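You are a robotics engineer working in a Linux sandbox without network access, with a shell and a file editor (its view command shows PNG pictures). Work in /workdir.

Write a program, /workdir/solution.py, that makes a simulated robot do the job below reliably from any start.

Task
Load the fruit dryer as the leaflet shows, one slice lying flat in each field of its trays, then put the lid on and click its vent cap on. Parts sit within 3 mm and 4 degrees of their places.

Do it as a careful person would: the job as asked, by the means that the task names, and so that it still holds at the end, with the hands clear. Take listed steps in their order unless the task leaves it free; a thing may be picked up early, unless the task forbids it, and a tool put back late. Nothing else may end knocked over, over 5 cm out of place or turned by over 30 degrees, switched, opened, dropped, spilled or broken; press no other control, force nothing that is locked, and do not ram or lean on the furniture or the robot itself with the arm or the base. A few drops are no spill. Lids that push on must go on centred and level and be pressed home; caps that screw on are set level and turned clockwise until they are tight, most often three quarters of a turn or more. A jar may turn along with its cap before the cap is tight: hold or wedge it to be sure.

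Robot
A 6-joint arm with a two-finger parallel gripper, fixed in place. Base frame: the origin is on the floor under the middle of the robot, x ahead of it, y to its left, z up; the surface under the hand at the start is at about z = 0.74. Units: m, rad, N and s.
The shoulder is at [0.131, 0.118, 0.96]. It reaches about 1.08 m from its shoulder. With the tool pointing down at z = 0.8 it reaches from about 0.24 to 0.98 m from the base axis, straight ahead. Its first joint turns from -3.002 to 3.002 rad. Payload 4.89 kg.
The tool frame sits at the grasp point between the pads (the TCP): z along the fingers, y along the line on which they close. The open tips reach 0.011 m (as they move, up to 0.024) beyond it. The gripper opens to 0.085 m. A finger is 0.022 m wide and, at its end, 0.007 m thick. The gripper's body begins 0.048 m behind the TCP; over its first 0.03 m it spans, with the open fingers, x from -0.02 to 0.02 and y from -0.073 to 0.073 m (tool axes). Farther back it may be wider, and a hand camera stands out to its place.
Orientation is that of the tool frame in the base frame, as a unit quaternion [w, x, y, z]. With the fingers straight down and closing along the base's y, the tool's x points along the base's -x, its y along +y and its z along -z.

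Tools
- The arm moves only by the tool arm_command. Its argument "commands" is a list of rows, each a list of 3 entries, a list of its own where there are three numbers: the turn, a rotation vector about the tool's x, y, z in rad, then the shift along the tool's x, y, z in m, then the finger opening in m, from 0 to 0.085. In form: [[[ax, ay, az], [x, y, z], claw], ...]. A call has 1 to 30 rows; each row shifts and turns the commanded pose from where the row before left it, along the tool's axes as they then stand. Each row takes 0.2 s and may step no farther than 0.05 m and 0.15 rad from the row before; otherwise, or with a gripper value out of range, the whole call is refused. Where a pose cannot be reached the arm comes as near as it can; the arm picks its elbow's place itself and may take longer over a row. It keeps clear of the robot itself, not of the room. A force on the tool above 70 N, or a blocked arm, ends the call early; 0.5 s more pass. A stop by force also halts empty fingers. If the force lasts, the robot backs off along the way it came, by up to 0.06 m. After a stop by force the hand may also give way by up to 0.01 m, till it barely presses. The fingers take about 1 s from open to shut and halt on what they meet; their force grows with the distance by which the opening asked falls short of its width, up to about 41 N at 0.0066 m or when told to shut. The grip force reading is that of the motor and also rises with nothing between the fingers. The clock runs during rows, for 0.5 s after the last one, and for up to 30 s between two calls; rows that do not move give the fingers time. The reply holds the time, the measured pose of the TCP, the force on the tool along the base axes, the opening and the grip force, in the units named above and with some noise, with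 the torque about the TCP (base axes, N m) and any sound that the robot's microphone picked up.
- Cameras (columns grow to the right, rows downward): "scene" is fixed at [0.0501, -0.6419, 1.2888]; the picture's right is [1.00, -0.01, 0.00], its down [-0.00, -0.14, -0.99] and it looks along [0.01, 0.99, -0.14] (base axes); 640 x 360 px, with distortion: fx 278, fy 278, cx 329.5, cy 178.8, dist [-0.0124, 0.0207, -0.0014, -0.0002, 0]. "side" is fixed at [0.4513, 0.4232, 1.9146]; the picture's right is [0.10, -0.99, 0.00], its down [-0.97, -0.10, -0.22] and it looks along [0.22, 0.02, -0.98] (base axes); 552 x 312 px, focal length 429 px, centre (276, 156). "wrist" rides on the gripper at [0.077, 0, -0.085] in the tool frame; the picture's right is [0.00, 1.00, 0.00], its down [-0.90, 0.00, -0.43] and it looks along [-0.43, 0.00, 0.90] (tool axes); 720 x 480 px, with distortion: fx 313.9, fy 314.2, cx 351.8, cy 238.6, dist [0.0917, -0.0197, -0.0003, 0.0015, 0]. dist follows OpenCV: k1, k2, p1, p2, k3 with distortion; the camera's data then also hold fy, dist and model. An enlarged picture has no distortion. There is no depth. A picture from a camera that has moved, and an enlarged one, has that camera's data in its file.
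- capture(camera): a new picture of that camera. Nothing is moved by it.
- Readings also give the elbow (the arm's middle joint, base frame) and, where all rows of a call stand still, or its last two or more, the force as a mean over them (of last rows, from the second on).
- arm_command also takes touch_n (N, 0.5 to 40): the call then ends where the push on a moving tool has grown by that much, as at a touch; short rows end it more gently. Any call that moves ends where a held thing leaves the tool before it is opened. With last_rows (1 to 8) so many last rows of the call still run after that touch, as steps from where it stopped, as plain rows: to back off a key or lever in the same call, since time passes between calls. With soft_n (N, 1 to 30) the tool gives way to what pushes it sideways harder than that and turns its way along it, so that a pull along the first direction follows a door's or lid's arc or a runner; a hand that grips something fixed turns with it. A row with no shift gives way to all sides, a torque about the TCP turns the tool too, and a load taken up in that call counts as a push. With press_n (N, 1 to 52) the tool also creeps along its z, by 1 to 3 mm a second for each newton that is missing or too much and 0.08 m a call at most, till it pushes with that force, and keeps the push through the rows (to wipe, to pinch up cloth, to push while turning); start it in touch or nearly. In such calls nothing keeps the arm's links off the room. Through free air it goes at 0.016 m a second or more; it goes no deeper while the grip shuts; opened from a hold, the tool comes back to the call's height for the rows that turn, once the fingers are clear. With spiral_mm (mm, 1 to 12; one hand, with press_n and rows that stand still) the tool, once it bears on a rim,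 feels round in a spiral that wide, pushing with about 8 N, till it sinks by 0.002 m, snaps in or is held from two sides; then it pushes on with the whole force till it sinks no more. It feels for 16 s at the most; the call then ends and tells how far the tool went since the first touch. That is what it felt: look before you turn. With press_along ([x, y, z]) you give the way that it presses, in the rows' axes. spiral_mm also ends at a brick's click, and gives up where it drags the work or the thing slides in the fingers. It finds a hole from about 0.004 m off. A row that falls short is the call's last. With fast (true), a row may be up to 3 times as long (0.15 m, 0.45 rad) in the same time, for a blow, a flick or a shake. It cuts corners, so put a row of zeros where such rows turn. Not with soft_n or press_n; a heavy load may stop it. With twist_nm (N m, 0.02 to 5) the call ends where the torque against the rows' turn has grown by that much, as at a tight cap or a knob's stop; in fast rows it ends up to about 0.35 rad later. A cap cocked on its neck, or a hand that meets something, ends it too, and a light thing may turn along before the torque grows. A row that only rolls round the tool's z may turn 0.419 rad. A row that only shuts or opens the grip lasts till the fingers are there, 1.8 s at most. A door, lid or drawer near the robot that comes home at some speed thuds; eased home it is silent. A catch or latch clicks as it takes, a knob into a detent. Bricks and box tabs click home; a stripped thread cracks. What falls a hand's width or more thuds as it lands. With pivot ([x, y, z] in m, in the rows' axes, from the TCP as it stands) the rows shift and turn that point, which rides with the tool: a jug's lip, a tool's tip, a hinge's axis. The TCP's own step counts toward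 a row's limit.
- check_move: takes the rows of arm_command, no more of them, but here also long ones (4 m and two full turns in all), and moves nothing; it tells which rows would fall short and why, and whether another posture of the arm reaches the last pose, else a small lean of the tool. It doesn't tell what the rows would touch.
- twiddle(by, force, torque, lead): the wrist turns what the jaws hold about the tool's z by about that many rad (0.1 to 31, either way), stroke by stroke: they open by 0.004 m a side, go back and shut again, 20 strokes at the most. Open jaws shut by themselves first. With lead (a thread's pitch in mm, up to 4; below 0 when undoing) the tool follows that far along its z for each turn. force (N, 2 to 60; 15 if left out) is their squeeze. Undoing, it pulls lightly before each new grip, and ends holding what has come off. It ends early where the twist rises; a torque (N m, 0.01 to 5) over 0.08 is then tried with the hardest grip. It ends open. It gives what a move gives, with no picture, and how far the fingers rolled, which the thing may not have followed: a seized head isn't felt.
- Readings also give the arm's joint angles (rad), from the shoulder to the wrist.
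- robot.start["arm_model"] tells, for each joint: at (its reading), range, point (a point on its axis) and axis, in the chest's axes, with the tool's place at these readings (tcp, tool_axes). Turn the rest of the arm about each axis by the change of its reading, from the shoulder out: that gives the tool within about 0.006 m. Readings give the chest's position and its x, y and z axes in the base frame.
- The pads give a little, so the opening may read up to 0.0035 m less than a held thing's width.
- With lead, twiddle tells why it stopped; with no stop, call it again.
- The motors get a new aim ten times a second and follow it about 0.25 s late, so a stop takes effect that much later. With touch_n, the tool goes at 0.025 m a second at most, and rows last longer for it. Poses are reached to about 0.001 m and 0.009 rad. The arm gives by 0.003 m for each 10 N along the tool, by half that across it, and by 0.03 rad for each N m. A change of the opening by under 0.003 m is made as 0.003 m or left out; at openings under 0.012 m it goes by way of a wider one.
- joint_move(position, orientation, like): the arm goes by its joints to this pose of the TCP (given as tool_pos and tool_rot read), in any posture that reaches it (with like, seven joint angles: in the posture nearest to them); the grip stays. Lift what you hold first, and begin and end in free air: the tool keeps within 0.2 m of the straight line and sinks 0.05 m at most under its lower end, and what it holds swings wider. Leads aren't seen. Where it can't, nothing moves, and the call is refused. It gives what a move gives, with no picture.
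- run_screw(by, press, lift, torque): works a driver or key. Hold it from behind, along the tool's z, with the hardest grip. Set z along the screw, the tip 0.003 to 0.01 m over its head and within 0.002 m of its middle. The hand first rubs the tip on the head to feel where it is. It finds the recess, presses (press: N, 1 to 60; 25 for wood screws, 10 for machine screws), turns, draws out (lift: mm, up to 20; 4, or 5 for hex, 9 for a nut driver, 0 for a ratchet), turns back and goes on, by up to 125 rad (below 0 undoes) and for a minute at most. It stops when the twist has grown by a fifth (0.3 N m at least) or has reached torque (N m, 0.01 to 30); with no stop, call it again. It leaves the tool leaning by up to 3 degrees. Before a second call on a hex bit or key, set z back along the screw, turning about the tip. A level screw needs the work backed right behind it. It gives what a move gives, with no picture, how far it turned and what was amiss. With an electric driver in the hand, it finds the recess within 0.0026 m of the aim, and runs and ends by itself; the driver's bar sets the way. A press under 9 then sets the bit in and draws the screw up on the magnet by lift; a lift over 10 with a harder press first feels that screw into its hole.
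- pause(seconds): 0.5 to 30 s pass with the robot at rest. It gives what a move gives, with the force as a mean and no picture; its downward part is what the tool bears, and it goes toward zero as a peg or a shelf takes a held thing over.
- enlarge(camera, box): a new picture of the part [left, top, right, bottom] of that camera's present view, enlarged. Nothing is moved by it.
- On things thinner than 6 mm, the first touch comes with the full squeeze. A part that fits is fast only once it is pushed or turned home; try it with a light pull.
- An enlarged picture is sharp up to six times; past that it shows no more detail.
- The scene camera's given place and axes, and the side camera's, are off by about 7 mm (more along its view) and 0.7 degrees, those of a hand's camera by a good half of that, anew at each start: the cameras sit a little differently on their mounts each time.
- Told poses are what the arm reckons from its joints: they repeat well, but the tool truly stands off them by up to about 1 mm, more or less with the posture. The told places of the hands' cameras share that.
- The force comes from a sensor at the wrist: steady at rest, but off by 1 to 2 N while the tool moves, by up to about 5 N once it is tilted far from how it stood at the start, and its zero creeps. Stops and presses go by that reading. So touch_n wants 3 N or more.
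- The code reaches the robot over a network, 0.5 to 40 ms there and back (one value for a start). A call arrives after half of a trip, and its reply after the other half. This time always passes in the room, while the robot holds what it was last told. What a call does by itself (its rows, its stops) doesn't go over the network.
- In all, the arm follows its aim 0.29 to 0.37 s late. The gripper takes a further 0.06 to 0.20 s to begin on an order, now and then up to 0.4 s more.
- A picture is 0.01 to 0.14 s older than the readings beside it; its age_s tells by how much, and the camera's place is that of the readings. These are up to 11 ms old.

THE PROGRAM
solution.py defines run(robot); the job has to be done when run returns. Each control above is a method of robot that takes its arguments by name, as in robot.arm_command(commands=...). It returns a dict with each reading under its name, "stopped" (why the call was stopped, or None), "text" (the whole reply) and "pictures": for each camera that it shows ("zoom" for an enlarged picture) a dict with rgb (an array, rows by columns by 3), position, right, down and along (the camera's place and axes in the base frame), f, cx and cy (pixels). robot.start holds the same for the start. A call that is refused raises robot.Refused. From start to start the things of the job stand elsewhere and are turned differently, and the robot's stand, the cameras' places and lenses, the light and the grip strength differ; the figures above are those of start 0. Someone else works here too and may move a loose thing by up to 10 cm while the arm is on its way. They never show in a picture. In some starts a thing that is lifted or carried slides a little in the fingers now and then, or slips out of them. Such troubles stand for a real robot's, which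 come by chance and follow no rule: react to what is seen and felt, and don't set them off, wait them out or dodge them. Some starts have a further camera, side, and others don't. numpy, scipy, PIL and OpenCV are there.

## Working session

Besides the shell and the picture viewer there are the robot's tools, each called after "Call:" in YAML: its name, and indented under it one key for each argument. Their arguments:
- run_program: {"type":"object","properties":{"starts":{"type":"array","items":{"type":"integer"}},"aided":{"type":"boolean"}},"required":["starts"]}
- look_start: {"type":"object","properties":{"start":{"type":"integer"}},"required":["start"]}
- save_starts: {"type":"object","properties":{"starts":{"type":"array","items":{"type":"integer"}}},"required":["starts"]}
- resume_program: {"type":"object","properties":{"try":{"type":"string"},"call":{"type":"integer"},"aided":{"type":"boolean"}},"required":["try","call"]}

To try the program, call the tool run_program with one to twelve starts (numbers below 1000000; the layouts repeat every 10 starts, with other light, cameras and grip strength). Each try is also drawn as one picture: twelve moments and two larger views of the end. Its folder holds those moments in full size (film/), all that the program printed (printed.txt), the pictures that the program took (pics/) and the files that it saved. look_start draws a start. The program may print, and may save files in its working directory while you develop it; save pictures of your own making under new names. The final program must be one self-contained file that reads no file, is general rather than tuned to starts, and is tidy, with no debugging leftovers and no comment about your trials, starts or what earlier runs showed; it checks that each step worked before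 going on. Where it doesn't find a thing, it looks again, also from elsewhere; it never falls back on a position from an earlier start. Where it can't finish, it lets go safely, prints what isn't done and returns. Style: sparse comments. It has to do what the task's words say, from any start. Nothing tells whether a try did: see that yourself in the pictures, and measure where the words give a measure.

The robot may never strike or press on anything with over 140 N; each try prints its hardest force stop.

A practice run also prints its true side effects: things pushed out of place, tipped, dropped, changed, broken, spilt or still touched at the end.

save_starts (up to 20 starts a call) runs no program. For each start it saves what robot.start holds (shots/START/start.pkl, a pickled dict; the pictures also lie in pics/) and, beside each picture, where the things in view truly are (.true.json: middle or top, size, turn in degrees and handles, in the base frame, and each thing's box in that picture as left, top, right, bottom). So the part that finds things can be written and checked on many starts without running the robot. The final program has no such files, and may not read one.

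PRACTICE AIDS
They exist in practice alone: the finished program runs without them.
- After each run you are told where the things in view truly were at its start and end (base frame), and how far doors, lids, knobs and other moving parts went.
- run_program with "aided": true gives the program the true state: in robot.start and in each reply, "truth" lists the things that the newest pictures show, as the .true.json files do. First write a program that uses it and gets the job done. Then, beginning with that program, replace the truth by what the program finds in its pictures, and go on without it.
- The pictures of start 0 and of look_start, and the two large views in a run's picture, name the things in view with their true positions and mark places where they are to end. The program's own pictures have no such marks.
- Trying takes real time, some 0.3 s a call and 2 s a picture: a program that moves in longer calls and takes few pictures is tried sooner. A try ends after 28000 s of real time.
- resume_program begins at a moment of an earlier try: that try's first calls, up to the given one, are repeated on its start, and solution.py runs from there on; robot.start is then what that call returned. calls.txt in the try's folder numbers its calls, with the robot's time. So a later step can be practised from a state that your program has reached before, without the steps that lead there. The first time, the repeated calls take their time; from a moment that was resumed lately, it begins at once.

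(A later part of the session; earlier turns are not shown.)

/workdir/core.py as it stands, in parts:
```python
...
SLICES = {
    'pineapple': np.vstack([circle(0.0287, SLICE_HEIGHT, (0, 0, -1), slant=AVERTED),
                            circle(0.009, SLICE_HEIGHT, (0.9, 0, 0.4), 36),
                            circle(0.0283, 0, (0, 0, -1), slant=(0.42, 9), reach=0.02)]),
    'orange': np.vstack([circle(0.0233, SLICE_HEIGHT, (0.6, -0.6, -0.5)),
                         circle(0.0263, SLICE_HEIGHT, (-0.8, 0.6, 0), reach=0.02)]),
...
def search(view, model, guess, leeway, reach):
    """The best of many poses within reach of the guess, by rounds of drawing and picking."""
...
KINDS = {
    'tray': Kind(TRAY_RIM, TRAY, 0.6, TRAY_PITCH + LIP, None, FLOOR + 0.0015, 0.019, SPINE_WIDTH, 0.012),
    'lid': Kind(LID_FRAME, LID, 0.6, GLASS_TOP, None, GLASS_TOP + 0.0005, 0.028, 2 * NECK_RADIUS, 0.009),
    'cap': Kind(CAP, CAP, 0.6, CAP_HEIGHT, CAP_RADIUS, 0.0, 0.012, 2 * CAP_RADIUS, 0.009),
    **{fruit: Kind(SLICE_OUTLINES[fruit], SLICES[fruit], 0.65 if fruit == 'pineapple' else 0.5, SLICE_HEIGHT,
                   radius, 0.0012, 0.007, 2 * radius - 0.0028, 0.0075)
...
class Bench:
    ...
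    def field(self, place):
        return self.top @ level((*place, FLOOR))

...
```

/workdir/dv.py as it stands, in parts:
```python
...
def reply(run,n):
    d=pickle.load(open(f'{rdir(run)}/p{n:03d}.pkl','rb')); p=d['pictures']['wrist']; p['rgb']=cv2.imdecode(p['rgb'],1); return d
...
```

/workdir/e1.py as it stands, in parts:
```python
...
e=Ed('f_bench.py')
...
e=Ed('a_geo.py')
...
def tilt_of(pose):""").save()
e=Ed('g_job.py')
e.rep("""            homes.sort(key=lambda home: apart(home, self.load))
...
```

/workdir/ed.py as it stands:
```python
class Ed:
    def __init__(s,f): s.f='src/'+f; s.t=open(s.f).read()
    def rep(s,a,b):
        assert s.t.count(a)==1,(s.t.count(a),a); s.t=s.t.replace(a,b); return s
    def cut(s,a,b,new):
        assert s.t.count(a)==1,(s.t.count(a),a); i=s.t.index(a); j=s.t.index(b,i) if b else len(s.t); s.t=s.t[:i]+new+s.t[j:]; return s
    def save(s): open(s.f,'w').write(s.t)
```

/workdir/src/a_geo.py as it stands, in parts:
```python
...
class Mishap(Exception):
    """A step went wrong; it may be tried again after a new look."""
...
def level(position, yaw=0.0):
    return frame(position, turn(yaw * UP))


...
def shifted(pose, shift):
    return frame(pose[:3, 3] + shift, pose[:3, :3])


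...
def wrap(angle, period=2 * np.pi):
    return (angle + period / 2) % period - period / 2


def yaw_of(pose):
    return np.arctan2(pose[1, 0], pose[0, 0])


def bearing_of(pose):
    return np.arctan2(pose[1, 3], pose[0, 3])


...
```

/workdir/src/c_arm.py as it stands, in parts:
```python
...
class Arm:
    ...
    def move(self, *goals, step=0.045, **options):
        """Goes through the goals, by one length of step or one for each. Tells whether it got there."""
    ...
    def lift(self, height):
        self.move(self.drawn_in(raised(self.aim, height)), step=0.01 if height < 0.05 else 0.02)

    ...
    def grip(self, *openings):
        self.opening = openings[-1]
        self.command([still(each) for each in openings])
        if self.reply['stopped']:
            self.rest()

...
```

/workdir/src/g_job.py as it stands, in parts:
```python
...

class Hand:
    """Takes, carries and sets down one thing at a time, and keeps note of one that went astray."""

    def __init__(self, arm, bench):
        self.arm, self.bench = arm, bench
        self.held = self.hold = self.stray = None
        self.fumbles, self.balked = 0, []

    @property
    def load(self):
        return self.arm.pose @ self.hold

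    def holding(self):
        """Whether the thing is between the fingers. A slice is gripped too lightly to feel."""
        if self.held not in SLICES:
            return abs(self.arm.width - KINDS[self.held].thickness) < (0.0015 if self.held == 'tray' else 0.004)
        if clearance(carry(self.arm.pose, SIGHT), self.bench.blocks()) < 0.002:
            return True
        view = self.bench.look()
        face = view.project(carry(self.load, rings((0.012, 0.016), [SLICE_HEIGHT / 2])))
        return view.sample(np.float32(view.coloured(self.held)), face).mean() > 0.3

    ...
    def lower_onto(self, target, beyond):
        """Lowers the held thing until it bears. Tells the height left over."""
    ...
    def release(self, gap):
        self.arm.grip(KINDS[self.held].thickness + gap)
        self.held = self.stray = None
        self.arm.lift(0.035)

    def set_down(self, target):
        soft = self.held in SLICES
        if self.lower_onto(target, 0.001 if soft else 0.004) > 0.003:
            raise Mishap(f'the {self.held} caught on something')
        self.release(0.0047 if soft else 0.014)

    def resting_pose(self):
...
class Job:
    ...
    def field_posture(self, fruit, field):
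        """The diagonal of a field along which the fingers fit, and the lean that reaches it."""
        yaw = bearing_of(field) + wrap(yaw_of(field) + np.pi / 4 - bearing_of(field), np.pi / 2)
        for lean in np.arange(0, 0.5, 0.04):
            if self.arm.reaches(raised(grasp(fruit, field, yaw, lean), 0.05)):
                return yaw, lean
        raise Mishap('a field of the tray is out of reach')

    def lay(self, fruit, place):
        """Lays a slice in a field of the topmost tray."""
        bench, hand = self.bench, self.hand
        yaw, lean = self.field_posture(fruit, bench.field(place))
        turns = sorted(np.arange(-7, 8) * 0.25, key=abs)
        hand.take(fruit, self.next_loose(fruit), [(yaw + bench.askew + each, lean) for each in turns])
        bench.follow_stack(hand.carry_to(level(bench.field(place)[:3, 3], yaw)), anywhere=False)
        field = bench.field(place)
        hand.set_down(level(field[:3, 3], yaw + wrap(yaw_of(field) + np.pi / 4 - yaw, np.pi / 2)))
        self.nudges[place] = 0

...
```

```bash
cd /workdir && grep -v "fit V.* sup 0\.[0-3]\|next_loose" runs/030_start2562/log.txt | awk '/PIC 18$/,/PIC 33$/' | cut -c1-200 | head -150
```

```text
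  #41 PIC 18
  fit V18 1134 [0.7706 0.4561 0.7987 y91.2 t0.0] -> [0.7709 0.4563 0.7985 y91.2 t0.2] sup 0.75 sp 0.10
  > add_to_stack  tray
> view_stack 
  #42 t85.6 n2 [0.8002, 0.4565, 0.9815] F [-0.7, 1.4, -0.2] w 0.0848 0.1
  #43 PIC 19
  > follow_stack  V19
    fit V19 1134 [0.7706 0.4561 0.7987 y-88.8 t0.0] -> [0.7706 0.4563 0.7985 y-88.8 t0.0] sup 0.73 sp 0.09
  < follow_stack = True
< view_stack = V19
> fill  V19 
  > note_laid  V19
  > lay  pineapple (-0.0740 0.0390)
    > take  pineapple [0.5565 0.0700 0.7528 y0.0 t0.0] ((0.8070 0.0800) (0.5570 0.0800) (1.0570 0.0800))
      #44 t89.6 n15 [0.5561, 0.069, 0.826] F [-0.3, 1.1, 0.4] w 0.0707 0.1
      #45 PIC 20
      fit V20 156 [0.5565 0.0700 0.7528 y0.0 t0.0] -> [0.5563 0.0706 0.7520 y-0.0 t0.6] sup 0.97 sp 0.28
        #46 t95.4 n26 [0.5554, 0.0692, 0.7687] F [-0.1, 0.1, 0.7] w 0.0707 0.1 stopped in row 26: the force on the tool changed by as much as was asked; the commanded pose now lies on the r
      < lower  [0.5555 0.0697 0.7750 y-133.8 t175.4] 0.0110 = -0.0063
      #47 t96.5 n2 [0.5555, 0.0698, 0.7755] F [0.4, 0.9, -0.3] w 0.0707 0.0
      > close_on  pineapple [0.5561 0.0704 0.7526 y46.2 t0.0]
        #48 t98.3 n5 [0.5556, 0.0697, 0.7756] F [0.1, 0.8, 0.3] w 0.0572 4.5
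      > check_hold 
        #49 PIC 21
        fit V21 156 [0.5561 0.0704 0.7526 y46.2 t0.0] -> [0.5567 0.0701 0.7522 y46.2 t1.1] sup 0.97 sp 0.18
        fit V21 156 [0.5561 0.0704 0.7526 y46.2 t0.0] -> [0.5566 0.0699 0.7524 y46.2 t0.8] sup 1.00 sp 0.17
      < check_hold = V21
    < take = [0.5561 0.0704 0.7526 y46.2 t0.0]
    > carry_to  [0.8080 0.5311 0.8077 y46.2 t0.0]
      #50 t104.7 n28 [0.8092, 0.5298, 0.8706] F [-0.3, 0.4, -0.1] w 0.0572 4.1
      > check_hold 
        #51 PIC 22
        fit V22 156 [0.8097 0.5305 0.8476 y46.1 t0.0] -> [0.8098 0.5300 0.8475 y46.1 t1.0] sup 0.93 sp 0.18
        fit V22 156 [0.8097 0.5305 0.8476 y46.1 t0.0] -> [0.8097 0.5298 0.8477 y46.1 t0.8] sup 1.00 sp 0.17
      < check_hold = V22
    < carry_to = V22
    > follow_stack  V22
      fit V22 1134 [0.7706 0.4563 0.7987 y-88.8 t0.0] -> [0.7707 0.4568 0.7985 y-88.8 t0.1] sup 0.95 sp 0.07
    < follow_stack = True
    > set_down  [0.8082 0.5315 0.8077 y46.2 t0.0]
      > lower_onto  [0.8082 0.5315 0.8077 y46.2 t0.0] 0.0010
          #52 t108.7 n15 [0.8089, 0.5306, 0.8308] F [-0.4, 0.4, 0.9] w 0.0572 4.3 stopped in row 15: the force on the tool changed by as much as was asked; the commanded pose now lies on the r
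        < lower  [0.8076 0.5309 0.8308 y-134.1 t175.4] 0.0010 = 0.0000
      < lower_onto = 0.0000
      > release  0.0047
        #53 t110.2 n1 [0.8085, 0.5308, 0.8305] F [-2.0, 1.6, -0.7] w 0.0595 0.1
        #54 t111.7 n4 [0.8077, 0.5302, 0.8637] F [-4.4, 0.4, -3.7] w 0.0595 0.0
< fill = False
> view_stack 
  #55 t114.2 n9 [0.7995, 0.4569, 0.9825] F [-0.1, 0.5, -0.3] w 0.0853 0.0
  #56 PIC 23
  > follow_stack  V23
    fit V23 1134 [0.7707 0.4568 0.7987 y-88.8 t0.0] -> [0.7739 0.4603 0.7997 y-93.4 t0.1] sup 0.55 sp 0.10
  < follow_stack = True
< view_stack = V23
> fill  V23 
  > note_laid  V23
    fit V23 156 [0.8149 0.5293 0.8077 y0.0 t0.0] -> [0.8156 0.5302 0.8080 y-0.0 t0.0] sup 0.73 sp 0.20
    fit V23 156 [0.8149 0.5293 0.8077 y0.0 t0.0] -> [0.8153 0.5300 0.8080 y-0.0 t0.0] sup 0.94 sp 0.19
  > nudge  pineapple [0.8153 0.5300 0.8080 y-0.0 t0.0] (-0.0740 0.0390)
    #57 t117.0 n9 [0.8136, 0.5284, 0.8725] F [0.1, 0.7, 0.8] w 0.0276 0.0
      #58 t120.2 n17 [0.8137, 0.5282, 0.8457] F [0.1, 0.6, 1.1] w 0.0276 0.0 stopped in row 14: the force on the tool changed by as much as was asked; the commanded pose now lies on the r
    < lower  [0.8133 0.5282 0.8421 y-138.4 t173.1] 0.0060 = 0.0036
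    #59 t121.7 n4 [0.8148, 0.5296, 0.8457] F [-0.9, -0.9, 3.4] w 0.0276 0.7
    #60 t123.3 n5 [0.8156, 0.5299, 0.8846] F [0.3, 0.6, 0.6] w 0.0276 0.0
< fill = False
> view_stack 
  #61 t125.8 n9 [0.7946, 0.4597, 0.9825] F [-0.9, 1.5, 0.2] w 0.0853 0.1
  #62 PIC 24
  > follow_stack  V24
    fit V24 1134 [0.7739 0.4603 0.7987 y-93.4 t0.0] -> [0.7740 0.4602 0.7998 y-93.3 t0.1] sup 0.60 sp 0.10
  < follow_stack = True
< view_stack = V24
> fill  V24 
  > note_laid  V24
    fit V24 156 [0.8170 0.5312 0.8077 y0.0 t0.0] -> [0.8171 0.5314 0.8080 y-0.0 t0.0] sup 0.65 sp 0.20
    fit V24 156 [0.8170 0.5312 0.8077 y0.0 t0.0] -> [0.8170 0.5311 0.8080 y-0.0 t0.0] sup 0.91 sp 0.20
  > lay  pineapple (-0.0740 -0.0390)
    > take  pineapple [0.5519 0.1545 0.7526 y0.0 t0.0] ((0.7279 0.0000) (0.4779 0.0000) (0.9779 0.0000))
      #63 t129.6 n13 [0.5513, 0.1549, 0.8233] F [-0.3, 0.8, 0.5] w 0.0705 0.0
      #64 PIC 25
      fit V25 156 [0.5519 0.1545 0.7526 y0.0 t0.0] -> [0.5510 0.1543 0.7523 y-0.0 t0.6] sup 1.00 sp 0.25
        #65 t135.0 n26 [0.5508, 0.1544, 0.7682] F [-1.2, 0.6, 0.7] w 0.0705 0.1 stopped in row 24: the force on the tool changed by as much as was asked; the commanded pose now lies on the r
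      < lower  [0.5510 0.1543 0.7745 y-138.3 t180.0] 0.0110 = -0.0063
      #66 t136.1 n2 [0.5504, 0.1543, 0.7747] F [-1.3, 0.2, -0.5] w 0.0705 0.2
      > close_on  pineapple [0.5508 0.1541 0.7527 y41.7 t0.0]
        #67 t137.9 n5 [0.5505, 0.1543, 0.7748] F [-1.5, 0.4, 0.3] w 0.0572 4.2
      > check_hold 
        #68 PIC 26
        fit V26 156 [0.5506 0.1544 0.7527 y41.7 t0.0] -> [0.5512 0.1544 0.7524 y41.7 t1.0] sup 0.97 sp 0.16
        fit V26 156 [0.5506 0.1544 0.7527 y41.7 t0.0] -> [0.5511 0.1543 0.7527 y41.7 t0.8] sup 0.96 sp 0.16
      < check_hold = V26
    < take = [0.5508 0.1541 0.7527 y41.7 t0.0]
    > carry_to  [0.7393 0.5363 0.8077 y41.7 t0.0]
      #69 t143.5 n24 [0.7393, 0.5359, 0.8698] F [-0.1, 0.5, -0.9] w 0.0572 3.6
      > check_hold 
        #70 PIC 27
        fit V27 156 [0.7394 0.5360 0.8477 y41.7 t0.0] -> [0.7399 0.5354 0.8477 y41.7 t1.5] sup 0.83 sp 0.16
        fit V27 156 [0.7394 0.5360 0.8477 y41.7 t0.0] -> [0.7398 0.5354 0.8478 y41.7 t0.8] sup 0.84 sp 0.15
        fit V27 156 [0.7394 0.5360 0.8477 y41.7 t0.0] -> [0.7399 0.5353 0.8477 y41.7 t1.7] sup 0.81 sp 0.16
      < check_hold = V27
    < carry_to = V27
    > follow_stack  V27
    < follow_stack = False
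    > set_down  [0.7393 0.5363 0.8077 y41.7 t0.0]
      > lower_onto  [0.7393 0.5363 0.8077 y41.7 t0.0] 0.0010
          #71 t147.5 n15 [0.7397, 0.5358, 0.8317] F [-1.0, 1.2, 0.8] w 0.0572 4.1 stopped in row 15: the force on the tool changed by as much as was asked; the commanded pose now lies on the r
        < lower  [0.7392 0.5363 0.8298 y-138.3 t179.9] 0.0010 = 0.0019
      < lower_onto = 0.0019
      > release  0.0047
        #72 t149.0 n1 [0.7397, 0.5358, 0.8317] F [-1.2, 1.2, 0.7] w 0.0601 0.1
        #73 t150.4 n4 [0.7397, 0.5355, 0.8668] F [-0.8, 0.6, 0.1] w 0.0601 0.2
< fill = False
> view_stack 
  #74 t152.9 n9 [0.7954, 0.4585, 0.9829] F [-0.7, 0.9, -0.2] w 0.0848 0.1
  #75 PIC 28
  > follow_stack  V28
    fit V28 1134 [0.7740 0.4602 0.7987 y-93.3 t0.0] -> [0.7747 0.4602 0.7997 y-93.3 t0.1] sup 0.73 sp 0.10
  < follow_stack = True
< view_stack = V28
> fill  V28 
  > note_laid  V28
    fit V28 156 [0.7417 0.5352 0.8077 y0.0 t0.0] -> [0.7414 0.5358 0.8080 y-0.0 t0.0] sup 0.84 sp 0.14
    fit V28 156 [0.7417 0.5352 0.8077 y0.0 t0.0] -> [0.7413 0.5356 0.8079 y-0.0 t0.0] sup 1.00 sp 0.12
    fit V28 156 [0.8177 0.5312 0.8077 y0.0 t0.0] -> [0.8177 0.5312 0.8080 y-0.0 t0.0] sup 0.71 sp 0.20
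    fit V28 156 [0.8177 0.5312 0.8077 y0.0 t0.0] -> [0.8175 0.5310 0.8080 y-0.0 t0.0] sup 0.89 sp 0.19
  > lay  pineapple (0.0000 0.0390)
    > take  pineapple [0.6307 0.2435 0.7526 y0.0 t0.1] ((0.7271 0.0000) (0.4771 0.0000) (0.9771 0.0000))
      #76 t156.3 n11 [0.6306, 0.2435, 0.8247] F [-0.4, 0.1, 0.2] w 0.0699 0.1
      #77 PIC 29
      fit V29 156 [0.6307 0.2435 0.7526 y0.0 t0.1] -> [0.6300 0.2428 0.7523 y-0.0 t0.6] sup 1.00 sp 0.25
        #78 t161.8 n26 [0.6299, 0.2431, 0.7685] F [-1.2, -0.1, 0.5] w 0.0699 0.0 stopped in row 25: the force on the tool changed by as much as was asked; the commanded pose now lies on the r
      < lower  [0.6300 0.2428 0.7745 y-138.3 t180.0] 0.0110 = -0.0060
      #79 t162.9 n2 [0.6299, 0.2432, 0.7744] F [-0.5, 0.6, 0.2] w 0.0699 0.0
      > close_on  pineapple [0.6298 0.2427 0.7527 y41.7 t0.0]
        #80 t164.8 n5 [0.6299, 0.2432, 0.7744] F [-0.8, 0.5, 0.5] w 0.0567 2.3
      > check_hold 
        #81 PIC 30
        fit V30 156 [0.6297 0.2429 0.7527 y41.7 t0.0] -> [0.6300 0.2428 0.7524 y41.7 t1.0] sup 1.00 sp 0.17
        fit V30 156 [0.6297 0.2429 0.7527 y41.7 t0.0] -> [0.6298 0.2426 0.7528 y41.7 t0.9] sup 0.97 sp 0.17
      < check_hold = V30
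    < take = [0.6298 0.2427 0.7527 y41.7 t0.0]
    > carry_to  [0.8136 0.4580 0.8077 y41.7 t0.0]
      #82 t169.5 n20 [0.8141, 0.4583, 0.8686] F [-0.2, 0.3, 0.4] w 0.0567 2.8
      > check_hold 
        #83 PIC 31
        fit V31 156 [0.8138 0.4580 0.8469 y41.7 t0.1] -> [0.8142 0.4580 0.8469 y41.7 t0.7] sup 0.85 sp 0.16
        fit V31 156 [0.8138 0.4580 0.8469 y41.7 t0.1] -> [0.8142 0.4578 0.8471 y41.6 t1.8] sup 0.91 sp 0.16
        fit V31 156 [0.8138 0.4580 0.8469 y41.7 t0.1] -> [0.8140 0.4581 0.8469 y41.7 t1.2] sup 0.85 sp 0.16
      < check_hold = V31
```

```bash
cd /workdir && cat > t52.py <<'E'
import sys,re,glob
import numpy as np
for f in sorted(sum((glob.glob(f'runs/{r}_*/log.txt') for r in sys.argv[1:]),[])):
    L=open(f).read().split('\n'); out=[]; lay=''
    for i,l in enumerate(L):
        m=re.search(r'> lay  (\w+) \((\S+) (\S+)\)',l)
        if m: lay=f'{m.group(1)[:4]}({float(m.group(2))*1e3:.0f},{float(m.group(3))*1e3:.0f})'
        if '> release  0.0047' in l:
            calls=[x for x in L[i+1:i+5] if re.match(r'\s+#\d+ t',x)]
            prev=[x for x in L[i-6:i] if re.match(r'\s+#\d+ t',x)][-1]
            F=lambda x:np.array(eval(re.search(r'F (\[.*?\])',x).group(1)))
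            d=F(calls[0])-F(prev); e=F(calls[-1])-F(prev)
            if np.hypot(*d[:2])>1.2 or np.linalg.norm(e[:2])>2: out.append(f'{lay} open {d.round(1)} w {re.search(r" w (\S+)",calls[0]).group(1)} lift {e.round(1)}')
        if '> follow_stack' in l:
            m=re.search(r'fit (V\d+) (\d+) \[(\S+) (\S+) \S+ y(\S+) .*-> \[(\S+) (\S+) \S+ y(\S+) .*sup (\S+)',L[i+1])
            if m:
                a=[float(x) for x in m.groups()[2:]]
                if a[6]>.5 and (np.hypot(a[0]-a[3],a[1]-a[4])>.0018 or abs(a[2]-a[5])>.8): out.append(f'MOVED {lay} {m.group(1)} {np.hypot(a[0]-a[3],a[1]-a[4])*1e3:.1f}')
    if out: print(f[5:-8],*out[:6],sep='\n    ')
E
python t52.py 027 028 029 030; sed -n 1,60p src/a_geo.py | grep -n "=" | head -40; grep -n -A32 "^def tip_length" src/a_geo.py
```

```text
027_start13
    pine(-74,39) open [-1.9  0.  -0.9] w 0.0603 lift [-0.1  0.1 -1.4]
    pine(-74,-39) open [-2.1  0.6 -0.8] w 0.0601 lift [ 0.5  0.4 -3.1]
    pine(0,39) open [-2.5  1.  -1.3] w 0.0601 lift [-0.3 -0.2 -1.3]
027_start15
    pine(0,-39) open [ 3.3 -1.2 -0.2] w 0.0595 lift [ 0.  -0.1 -1.5]
    MOVED pine(0,-39) V55 3.6
027_start3
    MOVED kiwi(74,-39) V95 1.8
    MOVED kiwi(74,-39) V96 2.0
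027_start6
    pine(0,-39) open [-1.1 -0.5 -1.5] w 0.0597 lift [ 0.2  0.2 -1.4]
027_start7
    pine(-74,39) open [ 1.3 -0.3  0.1] w 0.0595 lift [-0.1  0.2 -0.2]
    pine(74,-39) open [ 2.3 -1.6 -0.6] w 0.0595 lift [-0.4  0.  -1.7]
    MOVED pine(74,-39) V39 2.3
028_start130
    pine(74,-39) open [-2.   0.9 -2.1] w 0.0605 lift [ 0.1  0.3 -3.1]
    pine(74,39) open [-2.8  1.1 -1. ] w 0.0605 lift [-0.2  0.  -2.4]
028_start131
    pine(74,39) open [ 2.3 -1.5 -1.2] w 0.0605 lift [ 0.1 -0.4 -1.9]
028_start20
    pine(0,-39) open [ 2.5 -1.4 -1. ] w 0.0605 lift [ 0.  -0.3 -1.4]
    oran(-74,39) open [ 2.1 -1.3  0. ] w 0.0575 lift [-0.2 -0.2 -0.9]
028_start21
    pine(-74,39) open [ 1.7 -0.2 -1.3] w 0.0605 lift [-0.9  0.5 -1.8]
    pine(-74,-39) open [ 1.7 -0.4  0. ] w 0.0601 lift [-0.7  0.3 -1.4]
    MOVED pine(-74,-39) V27 0.6
028_start22
    pine(-74,39) open [ 1.8 -1.2 -1.1] w 0.0597 lift [ 0.3 -0.1 -1.2]
    pine(0,39) open [ 1.6 -1.7 -2.8] w 0.0597 lift [-0.5 -0.6 -2.5]
    pine(74,-39) open [ 3.3 -1.3 -2.3] w 0.0601 lift [-0.6 -0.1 -2.6]
    oran(-74,39) open [ 1.6 -0.5 -0.6] w 0.0578 lift [ 0.1 -0.2 -1.8]
    oran(0,39) open [ 3.  -0.1 -0.2] w 0.0581 lift [-0.1  0.1 -0.6]
028_start23
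    pine(-74,39) open [-2.1  1.  -0.1] w 0.0595 lift [-0.1  0.2 -0.5]
    pine(0,-39) open [-2.1  1.1 -1.9] w 0.06 lift [ 0.4  0.  -1.2]
    pine(74,39) open [-2.3  1.2 -2.7] w 0.0604 lift [ 0.   0.2 -2.6]
028_start24
    kiwi(74,-39) open [-1.2 -0.2 -1. ] w 0.0484 lift [-0.3  1.2 -1.6]
028_start25
    pine(0,39) open [-2.3  0.4 -1.5] w 0.0595 lift [ 0.  -0.3 -2. ]
    pine(0,-39) open [-1.5 -0.2 -2.6] w 0.0605 lift [ 0.1  0.4 -2.8]
    pine(74,39) open [-2.3  1.1 -1.1] w 0.0595 lift [ 0.2  0.1 -1.8]
    MOVED kiwi(74,-39) V101 2.0
028_start26
    pine(0,39) open [ 1.2  0.1 -2. ] w 0.0608 lift [ 0.   0.1 -2.5]
    oran(74,39) open [ 0.1 -1.4 -2.5] w 0.0581 lift [ 0.9 -0.8 -3.2]
028_start27
    pine(-74,-39) open [ 0.9  1.3 -2.9] w 0.06 lift [ 0.1  0.4 -3.5]
    pine(74,39) open [-1.5  1.4 -1.7] w 0.06 lift [ 1.8  0.1 -3.5]
    kiwi(0,-39) open [ 0.1 -0.3 -0.8] w 0.0483 lift [ 1.6 -1.4 -0.6]
    oran(74,39) open [ 0.2 -1.3 -2.2] w 0.0579 lift [ 0.5 -0.7 -3.4]
028_start29
    pine(-74,-39) open [ 1.6 -0.3  0.4] w 0.0599 lift [ 0.2  0.2 -0.3]
029_start1896
    pine(0,39) open [-1.8  0.1 -1.4] w 0.0601 lift [ 0.5  0.1 -2.2]
    pine(74,39) open [-1.7  0.2 -2.4] w 0.0601 lift [ 0.4 -0.1 -1.9]
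    MOVED kiwi(74,-39) V98 2.7
029_start2562
    pine(0,-39) open [-2.6  1.1 -0.1] w 0.0595 lift [ 0.   0.1 -0.6]
    pine(74,39) open [-2.2  0.8 -0.3] w 0.0595 lift [ 0.5  0.4 -0.9]
029_start31572
    pine(-74,39) open [ 1.9 -0.4 -0.1] w 0.06 lift [-0.5 -1.  -1.7]
    pine(0,39) open [ 0.8  0.9 -1.9] w 0.0604 lift [-0.5  1.  -3.2]
029_start3344
    pine(0,-39) open [ 1.6 -0.2 -0.6] w 0.0601 lift [ 0.   0.3 -0.3]
    pine(74,39) open [ 1.8 -0.1 -0.7] w 0.0596 lift [-0.2  0.  -0.3]
029_start4120
    pine(74,-39) open [ 1.  -0.7 -1.8] w 0.0595 lift [-0.4 -0.6 -1.8]
    MOVED kiwi(74,-39) V84 2.0
029_start64283
    pine(0,39) open [-2.7  1.7  0.3] w 0.0601 lift [0.4 0.4 0.5]
    MOVED pine(0,39) V31 3.4
    pine(74,-39) open [-4.7  0.4  0.3] w 0.0601 lift [-0.7 -0.4 -1.6]
029_start6615
    pine(-74,-39) open [-1.5  0.4 -1.7] w 0.0601 lift [ 0.2 -0.8 -1.4]
    pine(0,39) open [-2.7 -0.4 -0.7] w 0.0595 lift [-0.1  0.3 -1.2]
    oran(74,39) open [-1.4 -0.2 -0.8] w 0.058 lift [-0.5 -0.4 -2.4]
029_start7019
    oran(-74,39) open [ 0.6 -1.1 -0.3] w 0.0581 lift [ 0.1  0.  -0.5]
029_start7731
    pine(74,39) open [-1.8  0.1 -2.9] w 0.0595 lift [ 0.7  0.6 -3.2]
029_start8458
    pine(-74,39) open [ 1.   0.8 -2.6] w 0.0604 lift [ 0.5  0.4 -3.1]
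029_start9083
    MOVED pine(-74,-39) V27 1.6
    pine(74,-39) open [ 1.7 -0.8 -1.2] w 0.0601 lift [ 0.6  0.1 -2.6]
030_start23866
    pine(-74,39) open [ 2.5  0.1 -2.6] w 0.0601 lift [ 0.8  0.3 -3.8]
030_start2562
    pine(-74,39) open [-1.6  1.2 -1.6] w 0.0595 lift [-4.   0.  -4.6]
    MOVED pine(-74,39) V23 4.7
    MOVED pine(0,39) V31 2.6
    MOVED pine(0,39) V37 2.5
    MOVED pine(0,39) V40 2.7
    MOVED pine(0,39) V46 2.3
030_start35797
    pine(-74,39) open [-0.1  1.4  0.6] w 0.06 lift [ 0.1  0.  -2.1]
    pine(0,39) open [-3.   1.2 -0.4] w 0.06 lift [-0.4 -0.2 -0.4]
    pine(74,39) open [-1.6  1.2 -1.8] w 0.0595 lift [ 0.8  0.  -2.6]
030_start40410
    MOVED kiwi(74,-39) V121 2.1
030_start51871
    pine(-74,39) open [ 2.9 -0.5 -2.8] w 0.0599 lift [ 0.8  0.5 -3.4]
    pine(0,-39) open [ 2.2 -1.  -2.6] w 0.0597 lift [ 0.8 -0.5 -2.3]
    MOVED pine(0,-39) V44 4.6
    pine(74,39) open [ 2.   0.1 -0.5] w 0.0597 lift [-0.8 -0.5 -0.5]
    pine(74,-39) open [ 4.   0.2 -3.1] w 0.0597 lift [ 0.6 -0.8 -3.1]
    MOVED pine(74,-39) V54 2.6
030_start57249
    pine(0,39) open [-2.5  0.3 -2.7] w 0.0605 lift [ 0.1  0.2 -2.7]
030_start88933
    pine(0,39) open [-1.2 -0.1 -2.4] w 0.0595 lift [ 0.4 -0.3 -2.1]
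030_start90515
    pine(-74,39) open [-2.2  0.1 -1.4] w 0.0597 lift [-6.2 -1.9 -4.8]
    MOVED pine(-74,39) V23 7.0
    MOVED pine(-74,39) V24 2.2
    oran(74,39) open [ 1.3  0.1 -1.9] w 0.0585 lift [ 1.   0.  -2.8]
15:HALF_LENGTH, HALF_WIDTH = 0.118, 0.082
16:BASE_HEIGHT, TRAY_PITCH, LIP = 0.058, 0.028, 0.005
17:FLOOR, RIB_TOP, SPINE_TOP = 0.009, 0.014, 0.026
18:RIB_AT, SLAT_PITCH, SPINE_WIDTH, WALL_WIDTH = 0.037, 0.00925, 0.005, 0.007
19:FRAME_TOP, GLASS_TOP, NECK_TOP, NECK_RADIUS, NECK_BORE = 0.016, 0.018, 0.036, 0.014, 0.011
20:CAP_RADIUS, CAP_HEIGHT = 0.019, 0.020
21:BOARD_HEIGHT, SLICE_HEIGHT = 0.012, 0.010
22:SLICE_RADIUS = {'pineapple': 0.029, 'orange': 0.028, 'kiwi': 0.023}
24:BACK_ROW = [(x, 0.039) for x in (-0.074, 0.0, 0.074)]
25:FRONT_ROW = [(x, -0.039) for x in (-0.074, 0.0, 0.074)]
26:LEAFLET = [
31:OPEN = 0.085
32:UP = np.array([0.0, 0.0, 1.0])
41:def frame(position, rotation=np.eye(3)):
42:    pose = np.eye(4)
43:    pose[:3, :3], pose[:3, 3] = rotation, position
55:def level(position, yaw=0.0):
130:def tip_length(width):
131-    return np.interp(width, [0.007, 0.025, 0.0464, 0.0585, 0.0665, 0.085],
132-                     [0.0235, 0.0232, 0.021, 0.0189, 0.0168, 0.0102])
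133-
134-
135-def hand_hulls(width):
136-    """Convex pieces of the fingers and the palm, in the tool frame."""
137-    inner, tip = width / 2, tip_length(width)
138-    pieces = [
139-        [(0.011, inner, inner + 0.0065, tip), (0.011, inner, inner + 0.0065, tip - 0.038)],
140-        [(0.0075, inner, inner + 0.012, tip - 0.004), (0.0075, inner, inner + 0.014, tip - 0.036)],
141-        [(0.019, inner - 0.001, inner + 0.016, tip - 0.038),
142-         (0.019, inner - 0.004, inner + 0.037, tip - 0.048),
143-         (0.019, 0.008, 0.066 + inner / 6, -0.075)],
144-        [(0.030, 0.0, 0.036, -0.066), (0.038, 0.0, 0.066, -0.1)],
145-    ]
146-    return [np.array([(sx * x, side * y, z) for x, near, far, z in piece
147-                      for y in (near, far) for sx in (-1, 1)])
148-            for piece in pieces for side in (-1, 1)]
149-
150-
151-def hand_points(width):
152-    camera = np.array(list(product((0.05, 0.105), (-0.025, 0.025), (-0.065, -0.12))))
153-    box = np.array(list(product((-0.04, -0.07), (-0.025, 0.025), (-0.078, -0.125))))
154-    points = [rings([0.046], np.linspace(-0.078, -0.2, 8))]
155-    for hull in hand_hulls(width) + [camera, box]:
156-        first, second = np.triu_indices(len(hull))
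157-        points += [hull[first] + share * (hull[second] - hull[first]) for share in (0, 1 / 3, 2 / 3)]
158-    return np.unique(np.vstack(points).round(4), axis=0)
159-
160-
161-def lowest_of(tool):
162-    return carry(tool, hand_points(OPEN))[:, 2].min()
```

```bash
cd /workdir && cat > t53.py <<'E'
import sys,re,glob,collections
import numpy as np
D=collections.defaultdict(list)
for f in sorted(sum((glob.glob(f'runs/{r}_*/log.txt') for r in sys.argv[1:]),[])):
    L=open(f).read().split('\n'); lay=''
    for i,l in enumerate(L):
        m=re.search(r'> lay  (\w+) \((\S+) (\S+)\)',l)
        if m: lay=f'{m.group(1)[:4]}({float(m.group(2))*1e3:.0f},{float(m.group(3))*1e3:.0f})'
        if '> set_down' in l and lay and re.search(r'> (release|withdraw)',' '.join(L[i:i+8])) and 'lay' in [x.split()[1] for x in L[:i] if x.startswith('  > ')][-1]:
            j=next(j for j in range(i,i+9) if re.search(r'> (release|withdraw)',L[j]))
            calls=[]
            for x in L[j+1:j+9]:
                if x.startswith('<'): break
                if re.match(r'\s+#\d+ t',x): calls.append(x)
            prev=[x for x in L[j-6:j] if re.match(r'\s+#\d+ t',x)][-1]
            F=lambda x:np.array(eval(re.search(r'F (\[.*?\])',x).group(1)))
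            D[lay].append(np.r_[F(prev)-F(calls[-1]),F(calls[0])-F(calls[-1])])
for k,v in sorted(D.items()):
    v=np.array(v)
    c=lambda d:' '.join(f'{n}{int(((s*d[:,a]>1.1)&(np.abs(d[:,a])>np.abs(d[:,1-a]))).sum()):<2}' for n,a,s in (('far',0,-1),('near',0,1),('left',1,-1),('right',1,1)))
    print(f'{k:14}',len(v),'before:',c(v[:,:2]),'| open:',c(v[:,3:5]),'sd',v[:,3:5].std(0).round(2))
E
python t53.py 028 029 030; grep -n -A14 "^def tray_blocks" src/a_geo.py; grep -n -A8 "^def pointing" src/a_geo.py
```

```text
kiwi(-74,-39)  36 before: far1  near0  left1  right0  | open: far0  near0  left0  right0  sd [0.38 0.38]
kiwi(0,-39)    36 before: far1  near0  left0  right1  | open: far1  near0  left0  right0  sd [0.43 0.41]
kiwi(74,-39)   36 before: far0  near1  left1  right0  | open: far1  near1  left2  right0  sd [0.47 0.49]
oran(-74,39)   36 before: far0  near0  left0  right0  | open: far0  near2  left0  right0  sd [0.58 0.45]
oran(0,39)     36 before: far0  near0  left0  right1  | open: far0  near1  left0  right0  sd [0.64 0.33]
oran(74,39)    36 before: far0  near0  left0  right1  | open: far0  near0  left0  right1  sd [0.37 0.46]
pine(-74,-39)  36 before: far0  near1  left1  right0  | open: far2  near2  left0  right0  sd [0.74 0.52]
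pine(-74,39)   36 before: far0  near4  left0  right0  | open: far2  near8  left0  right1  sd [1.11 0.66]
pine(0,-39)    36 before: far1  near0  left0  right0  | open: far6  near4  left0  right1  sd [1.03 0.57]
pine(0,39)     36 before: far0  near0  left0  right1  | open: far7  near3  left0  right0  sd [1.23 0.51]
pine(74,-39)   36 before: far1  near0  left0  right0  | open: far3  near3  left0  right0  sd [1.25 0.44]
pine(74,39)    36 before: far1  near0  left0  right0  | open: far9  near3  left0  right0  sd [1.42 0.57]
187:def tray_blocks(pose):
188-    rim, wall = TRAY_PITCH + LIP, WALL_WIDTH / 2
189-    blocks = [part_block(pose, FLOOR), Block(pose, HALF_LENGTH, SPINE_WIDTH / 2, SPINE_TOP)]
190-    for side in (-1, 1):
191-        blocks += [Block(pose @ level((side * (HALF_LENGTH - wall), 0, 0)), wall, HALF_WIDTH, rim),
192-                   Block(pose @ level((0, side * (HALF_WIDTH - wall), 0)), HALF_LENGTH, wall, rim),
193-                   Block(pose @ level((side * RIB_AT, 0, 0)), 0.0015, HALF_WIDTH, RIB_TOP)]
194-    return blocks
195-
196-
197-def top_of(block):
198-    return block.pose[2, 3] + block.height
199-
200-
201-class Relief:
125:def pointing(yaw, lean=0.0):
126-    """Fingers down, the camera looking along yaw, the tips leaning that way too."""
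127-    return turn(yaw * UP) @ turn([0, -lean, 0]) @ np.diag([-1.0, 1.0, -1.0])
128-
129-
130-def tip_length(width):
131-    return np.interp(width, [0.007, 0.025, 0.0464, 0.0585, 0.0665, 0.085],
132-                     [0.0235, 0.0232, 0.021, 0.0189, 0.0168, 0.0102])
133-
```

```bash
cd /workdir && python - <<'E'
from ed import Ed
Ed('c_arm.py').rep("""    @property
    def felt_slip(self):""","""    @property
    def force(self):
        return np.array(self.reply['ft_force'])

    @property
    def felt_slip(self):""").save()
Ed('g_job.py').rep("""    def set_down(self, target):
        soft = self.held in SLICES
        if self.lower_onto(target, 0.001 if soft else 0.004) > 0.003:
            raise Mishap(f'the {self.held} caught on something')
        self.release(0.0047 if soft else 0.014)
""","""    def withdraw(self, free_force):
        \"\"\"Lets go of a slice in a field. A finger that bears on the tray backs off, or it would drag the tray up.\"\"\"
        arm = self.arm
        arm.grip(KINDS[self.held].thickness + 0.0047)
        self.held = self.stray = None
        eased = shifted(arm.aim, np.clip(0.00035 * (arm.force - free_force), -0.0008, 0.0008) * (1, 1, 0))
        arm.move(eased, eased @ level((0, 0, -0.012)), step=0.004)
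        arm.grip(arm.opening - 0.006)
        arm.lift(0.025)

    def set_down(self, target):
        soft, free_force = self.held in SLICES, self.arm.force
        if self.lower_onto(target, 0.001 if soft else 0.004) > 0.003:
            raise Mishap(f'the {self.held} caught on something')
        if soft:
            self.withdraw(free_force)
        else:
            self.release(0.014)
""").rep("""class Hand:
""","""def diagonal(field, yaw):
    \"\"\"The tool's yaw nearest to this one at which the open fingers fit into a field.\"\"\"
    return yaw + min((wrap(yaw_of(field) + side * 0.83 - yaw, np.pi) for side in (-1, 1)), key=abs)


class Hand:
""").rep("""        yaw = bearing_of(field) + wrap(yaw_of(field) + np.pi / 4 - bearing_of(field), np.pi / 2)
""","""        yaw = diagonal(field, bearing_of(field))
""").rep("level(field[:3, 3], yaw + wrap(yaw_of(field) + np.pi / 4 - yaw, np.pi / 2))","level(field[:3, 3], diagonal(field, yaw))").save()
E
grep -n "def wrap" -A3 src/a_geo.py; grep -v "fit V.* sup 0\.[0-3]\|next_loose" runs/030_start51871/log.txt | grep -B26 -A14 "^! fill" | cut -c1-200;  grep -v "fit V.* sup 0\.[0-3]\|next_loose" runs/030_start51871/log.txt | grep -B10 -A22 "^! stack_up" | cut -c1-200
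```

```text
91:def wrap(angle, period=2 * np.pi):
92-    return (angle + period / 2) % period - period / 2
93-
94-
        #61 t126.5 n5 [0.5107, 0.1659, 0.7741] F [-0.9, -0.1, 0.0] w 0.0567 1.9
      > check_hold 
        #62 PIC 25
        fit V25 156 [0.5110 0.1662 0.7519 y46.5 t0.0] -> [0.5109 0.1665 0.7516 y46.5 t1.5] sup 1.00 sp 0.17
        fit V25 156 [0.5110 0.1662 0.7519 y46.5 t0.0] -> [0.5108 0.1663 0.7519 y46.5 t1.2] sup 1.00 sp 0.17
      < check_hold = V25
    < take = [0.5108 0.1664 0.7519 y46.5 t0.0]
    > carry_to  [0.7308 0.5116 0.8060 y46.5 t0.0]
      #63 t132.5 n26 [0.7292, 0.5115, 0.8671] F [-0.3, -1.3, 0.2] w 0.0567 1.5
      > check_hold 
        #64 PIC 26
        fit V26 156 [0.7295 0.5118 0.8449 y46.5 t0.2] -> [0.7293 0.5118 0.8448 y46.5 t1.4] sup 0.85 sp 0.16
        fit V26 156 [0.7295 0.5118 0.8449 y46.5 t0.2] -> [0.7292 0.5118 0.8449 y46.5 t1.0] sup 0.84 sp 0.15
        fit V26 156 [0.7295 0.5118 0.8449 y46.5 t0.2] -> [0.7294 0.5115 0.8449 y46.5 t2.2] sup 0.82 sp 0.16
      < check_hold = V26
    < carry_to = V26
    > follow_stack  V26
      fit V26 1134 [0.7717 0.4386 0.7970 y-88.5 t0.0] -> [0.7717 0.4386 0.7968 y-88.5 t0.1] sup 0.96 sp 0.08
    < follow_stack = True
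    > set_down  [0.7308 0.5116 0.8060 y46.5 t0.0]
      > lower_onto  [0.7308 0.5116 0.8060 y46.5 t0.0] 0.0010
          #65 t135.2 n15 [0.7297, 0.5114, 0.8368] F [-0.6, -0.1, 0.1] w 0.0567 1.3 stopped in row 10: the force on the tool changed by as much as was asked; the commanded pose now lies on the r
        < lower  [0.7305 0.5113 0.8281 y-133.2 t179.9] 0.0010 = 0.0087
      < lower_onto = 0.0087
    ! set_down Mishap('the pineapple caught on something')
  ! lay Mishap('the pineapple caught on something')
! fill Mishap('the pineapple caught on something')
> let_go 
  > holding 
    #66 PIC 27
  < holding = True
  > put_back 
    > resting_pose 
    < resting_pose = [0.5104 0.1662 0.7732 y-133.2 t179.9]
    #67 t141.6 n28 [0.5119, 0.1656, 0.8082] F [0.1, 0.0, 0.2] w 0.0567 1.5
      #68 t145.0 n14 [0.511, 0.1662, 0.7731] F [0.0, 0.0, 2.0] w 0.0567 1.0
    < lower  [0.5104 0.1662 0.7732 y-133.2 t179.9] 0.0010 = -0.0001
    > release  0.0140
      #69 t146.3 n1 [0.511, 0.1662, 0.7731] F [0.1, 0.1, 0.6] w 0.0697 0.0
      #70 t147.8 n4 [0.5107, 0.1654, 0.8073] F [-0.2, -0.1, -1.1] w 0.0697 0.1
  #71 t149.2 n4 [0.5111, 0.1653, 0.8856] F [0.6, -0.1, 0.3] w 0.0697 0.0
    #185 t380.5 n1 [0.5221, 0.6234, 0.7768] F [0.9, 0.0, 0.4] w 0.0251 0.1
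  < draw_near = [0.6135 0.6943 0.7384 y80.7 t0.1]
  > take  tray [0.6135 0.6943 0.7384 y80.7 t0.1] ((1.4078 0.0000) (4.5494 0.0000) (1.4078 0.1000))
    #186 t383.1 n10 [0.6137, 0.6941, 0.8743] F [0.4, -0.9, 0.2] w 0.0292 0.1
    #187 PIC 59
    fit V59 1134 [0.6135 0.6943 0.7384 y80.7 t0.1] -> [0.6132 0.6937 0.7387 y80.1 t0.2] sup 1.00 sp 0.07
    #188 t384.5 n3 [0.6132, 0.6935, 0.8144] F [1.7, -0.4, 0.3] w 0.0292 0.1
      #189 t386.8 n12 [0.6132, 0.694, 0.7897] F [-0.1, 0.7, 0.4] w 0.0292 0.3 stopped in row 8: the force on the tool changed by as much as was asked; the commanded pose now lies on the ro
    < lower  [0.6132 0.6937 0.7742 y-99.9 t180.0] 0.0000 = 0.0155
  ! take Mishap('the fingers met something above the tray')
! stack_up Mishap('the fingers met something above the tray')
> let_go 
  #190 t387.8 n1 [0.6132, 0.6939, 0.7896] F [0.1, 0.2, -0.2] w 0.034 0.1
  #191 t389.4 n5 [0.6133, 0.6937, 0.8849] F [-0.1, 0.3, -0.5] w 0.034 0.0
  #192 t391.1 n1 [0.6134, 0.6937, 0.8851] F [0.4, 0.7, -0.1] w 0.0848 0.1
> recover  tray [0.6135 0.6943 0.7384 y80.7 t0.1]
  > find_stray  tray [0.6135 0.6943 0.7384 y80.7 t0.1]
    #193 t393.3 n7 [0.6594, 0.6011, 1.0924] F [0.2, -0.6, -0.2] w 0.0848 0.0
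    #194 PIC 60
    #195 t396.2 n11 [0.5373, 0.6254, 1.093] F [0.5, 0.8, 0.2] w 0.0848 0.0
    #196 PIC 61
    #197 t398.7 n9 [0.5003, 0.7301, 1.0872] F [0.4, 0.9, 0.9] w 0.0848 0.0
    #198 PIC 62
    #199 t401.2 n9 [0.5727, 0.6565, 1.105] F [0.1, -0.4, 0.0] w 0.0848 0.0
    #200 PIC 63
    HUNT tray [60, 61, 62, 63] [0.5656 0.7295 0.7395 y83.6 t0.6] 0.7833053404752817 marks [[0.7, 0.75, 0.73, 0.82], [0.0, 0.0, 0.0, 0.0]] truth  cpu 14
  < find_stray = [0.5656 0.7295 0.7395 y83.6 t0.6]
  > lies_free  tray [0.5656 0.7295 0.7395 y83.6 t0.6]
  < lies_free = True
> view_stack 
  #201 t417.3 n9 [0.7923, 0.4358, 0.9797] F [0.7, -0.2, -0.2] w 0.0848 0.0
  #202 PIC 64
  > follow_stack  V64
```

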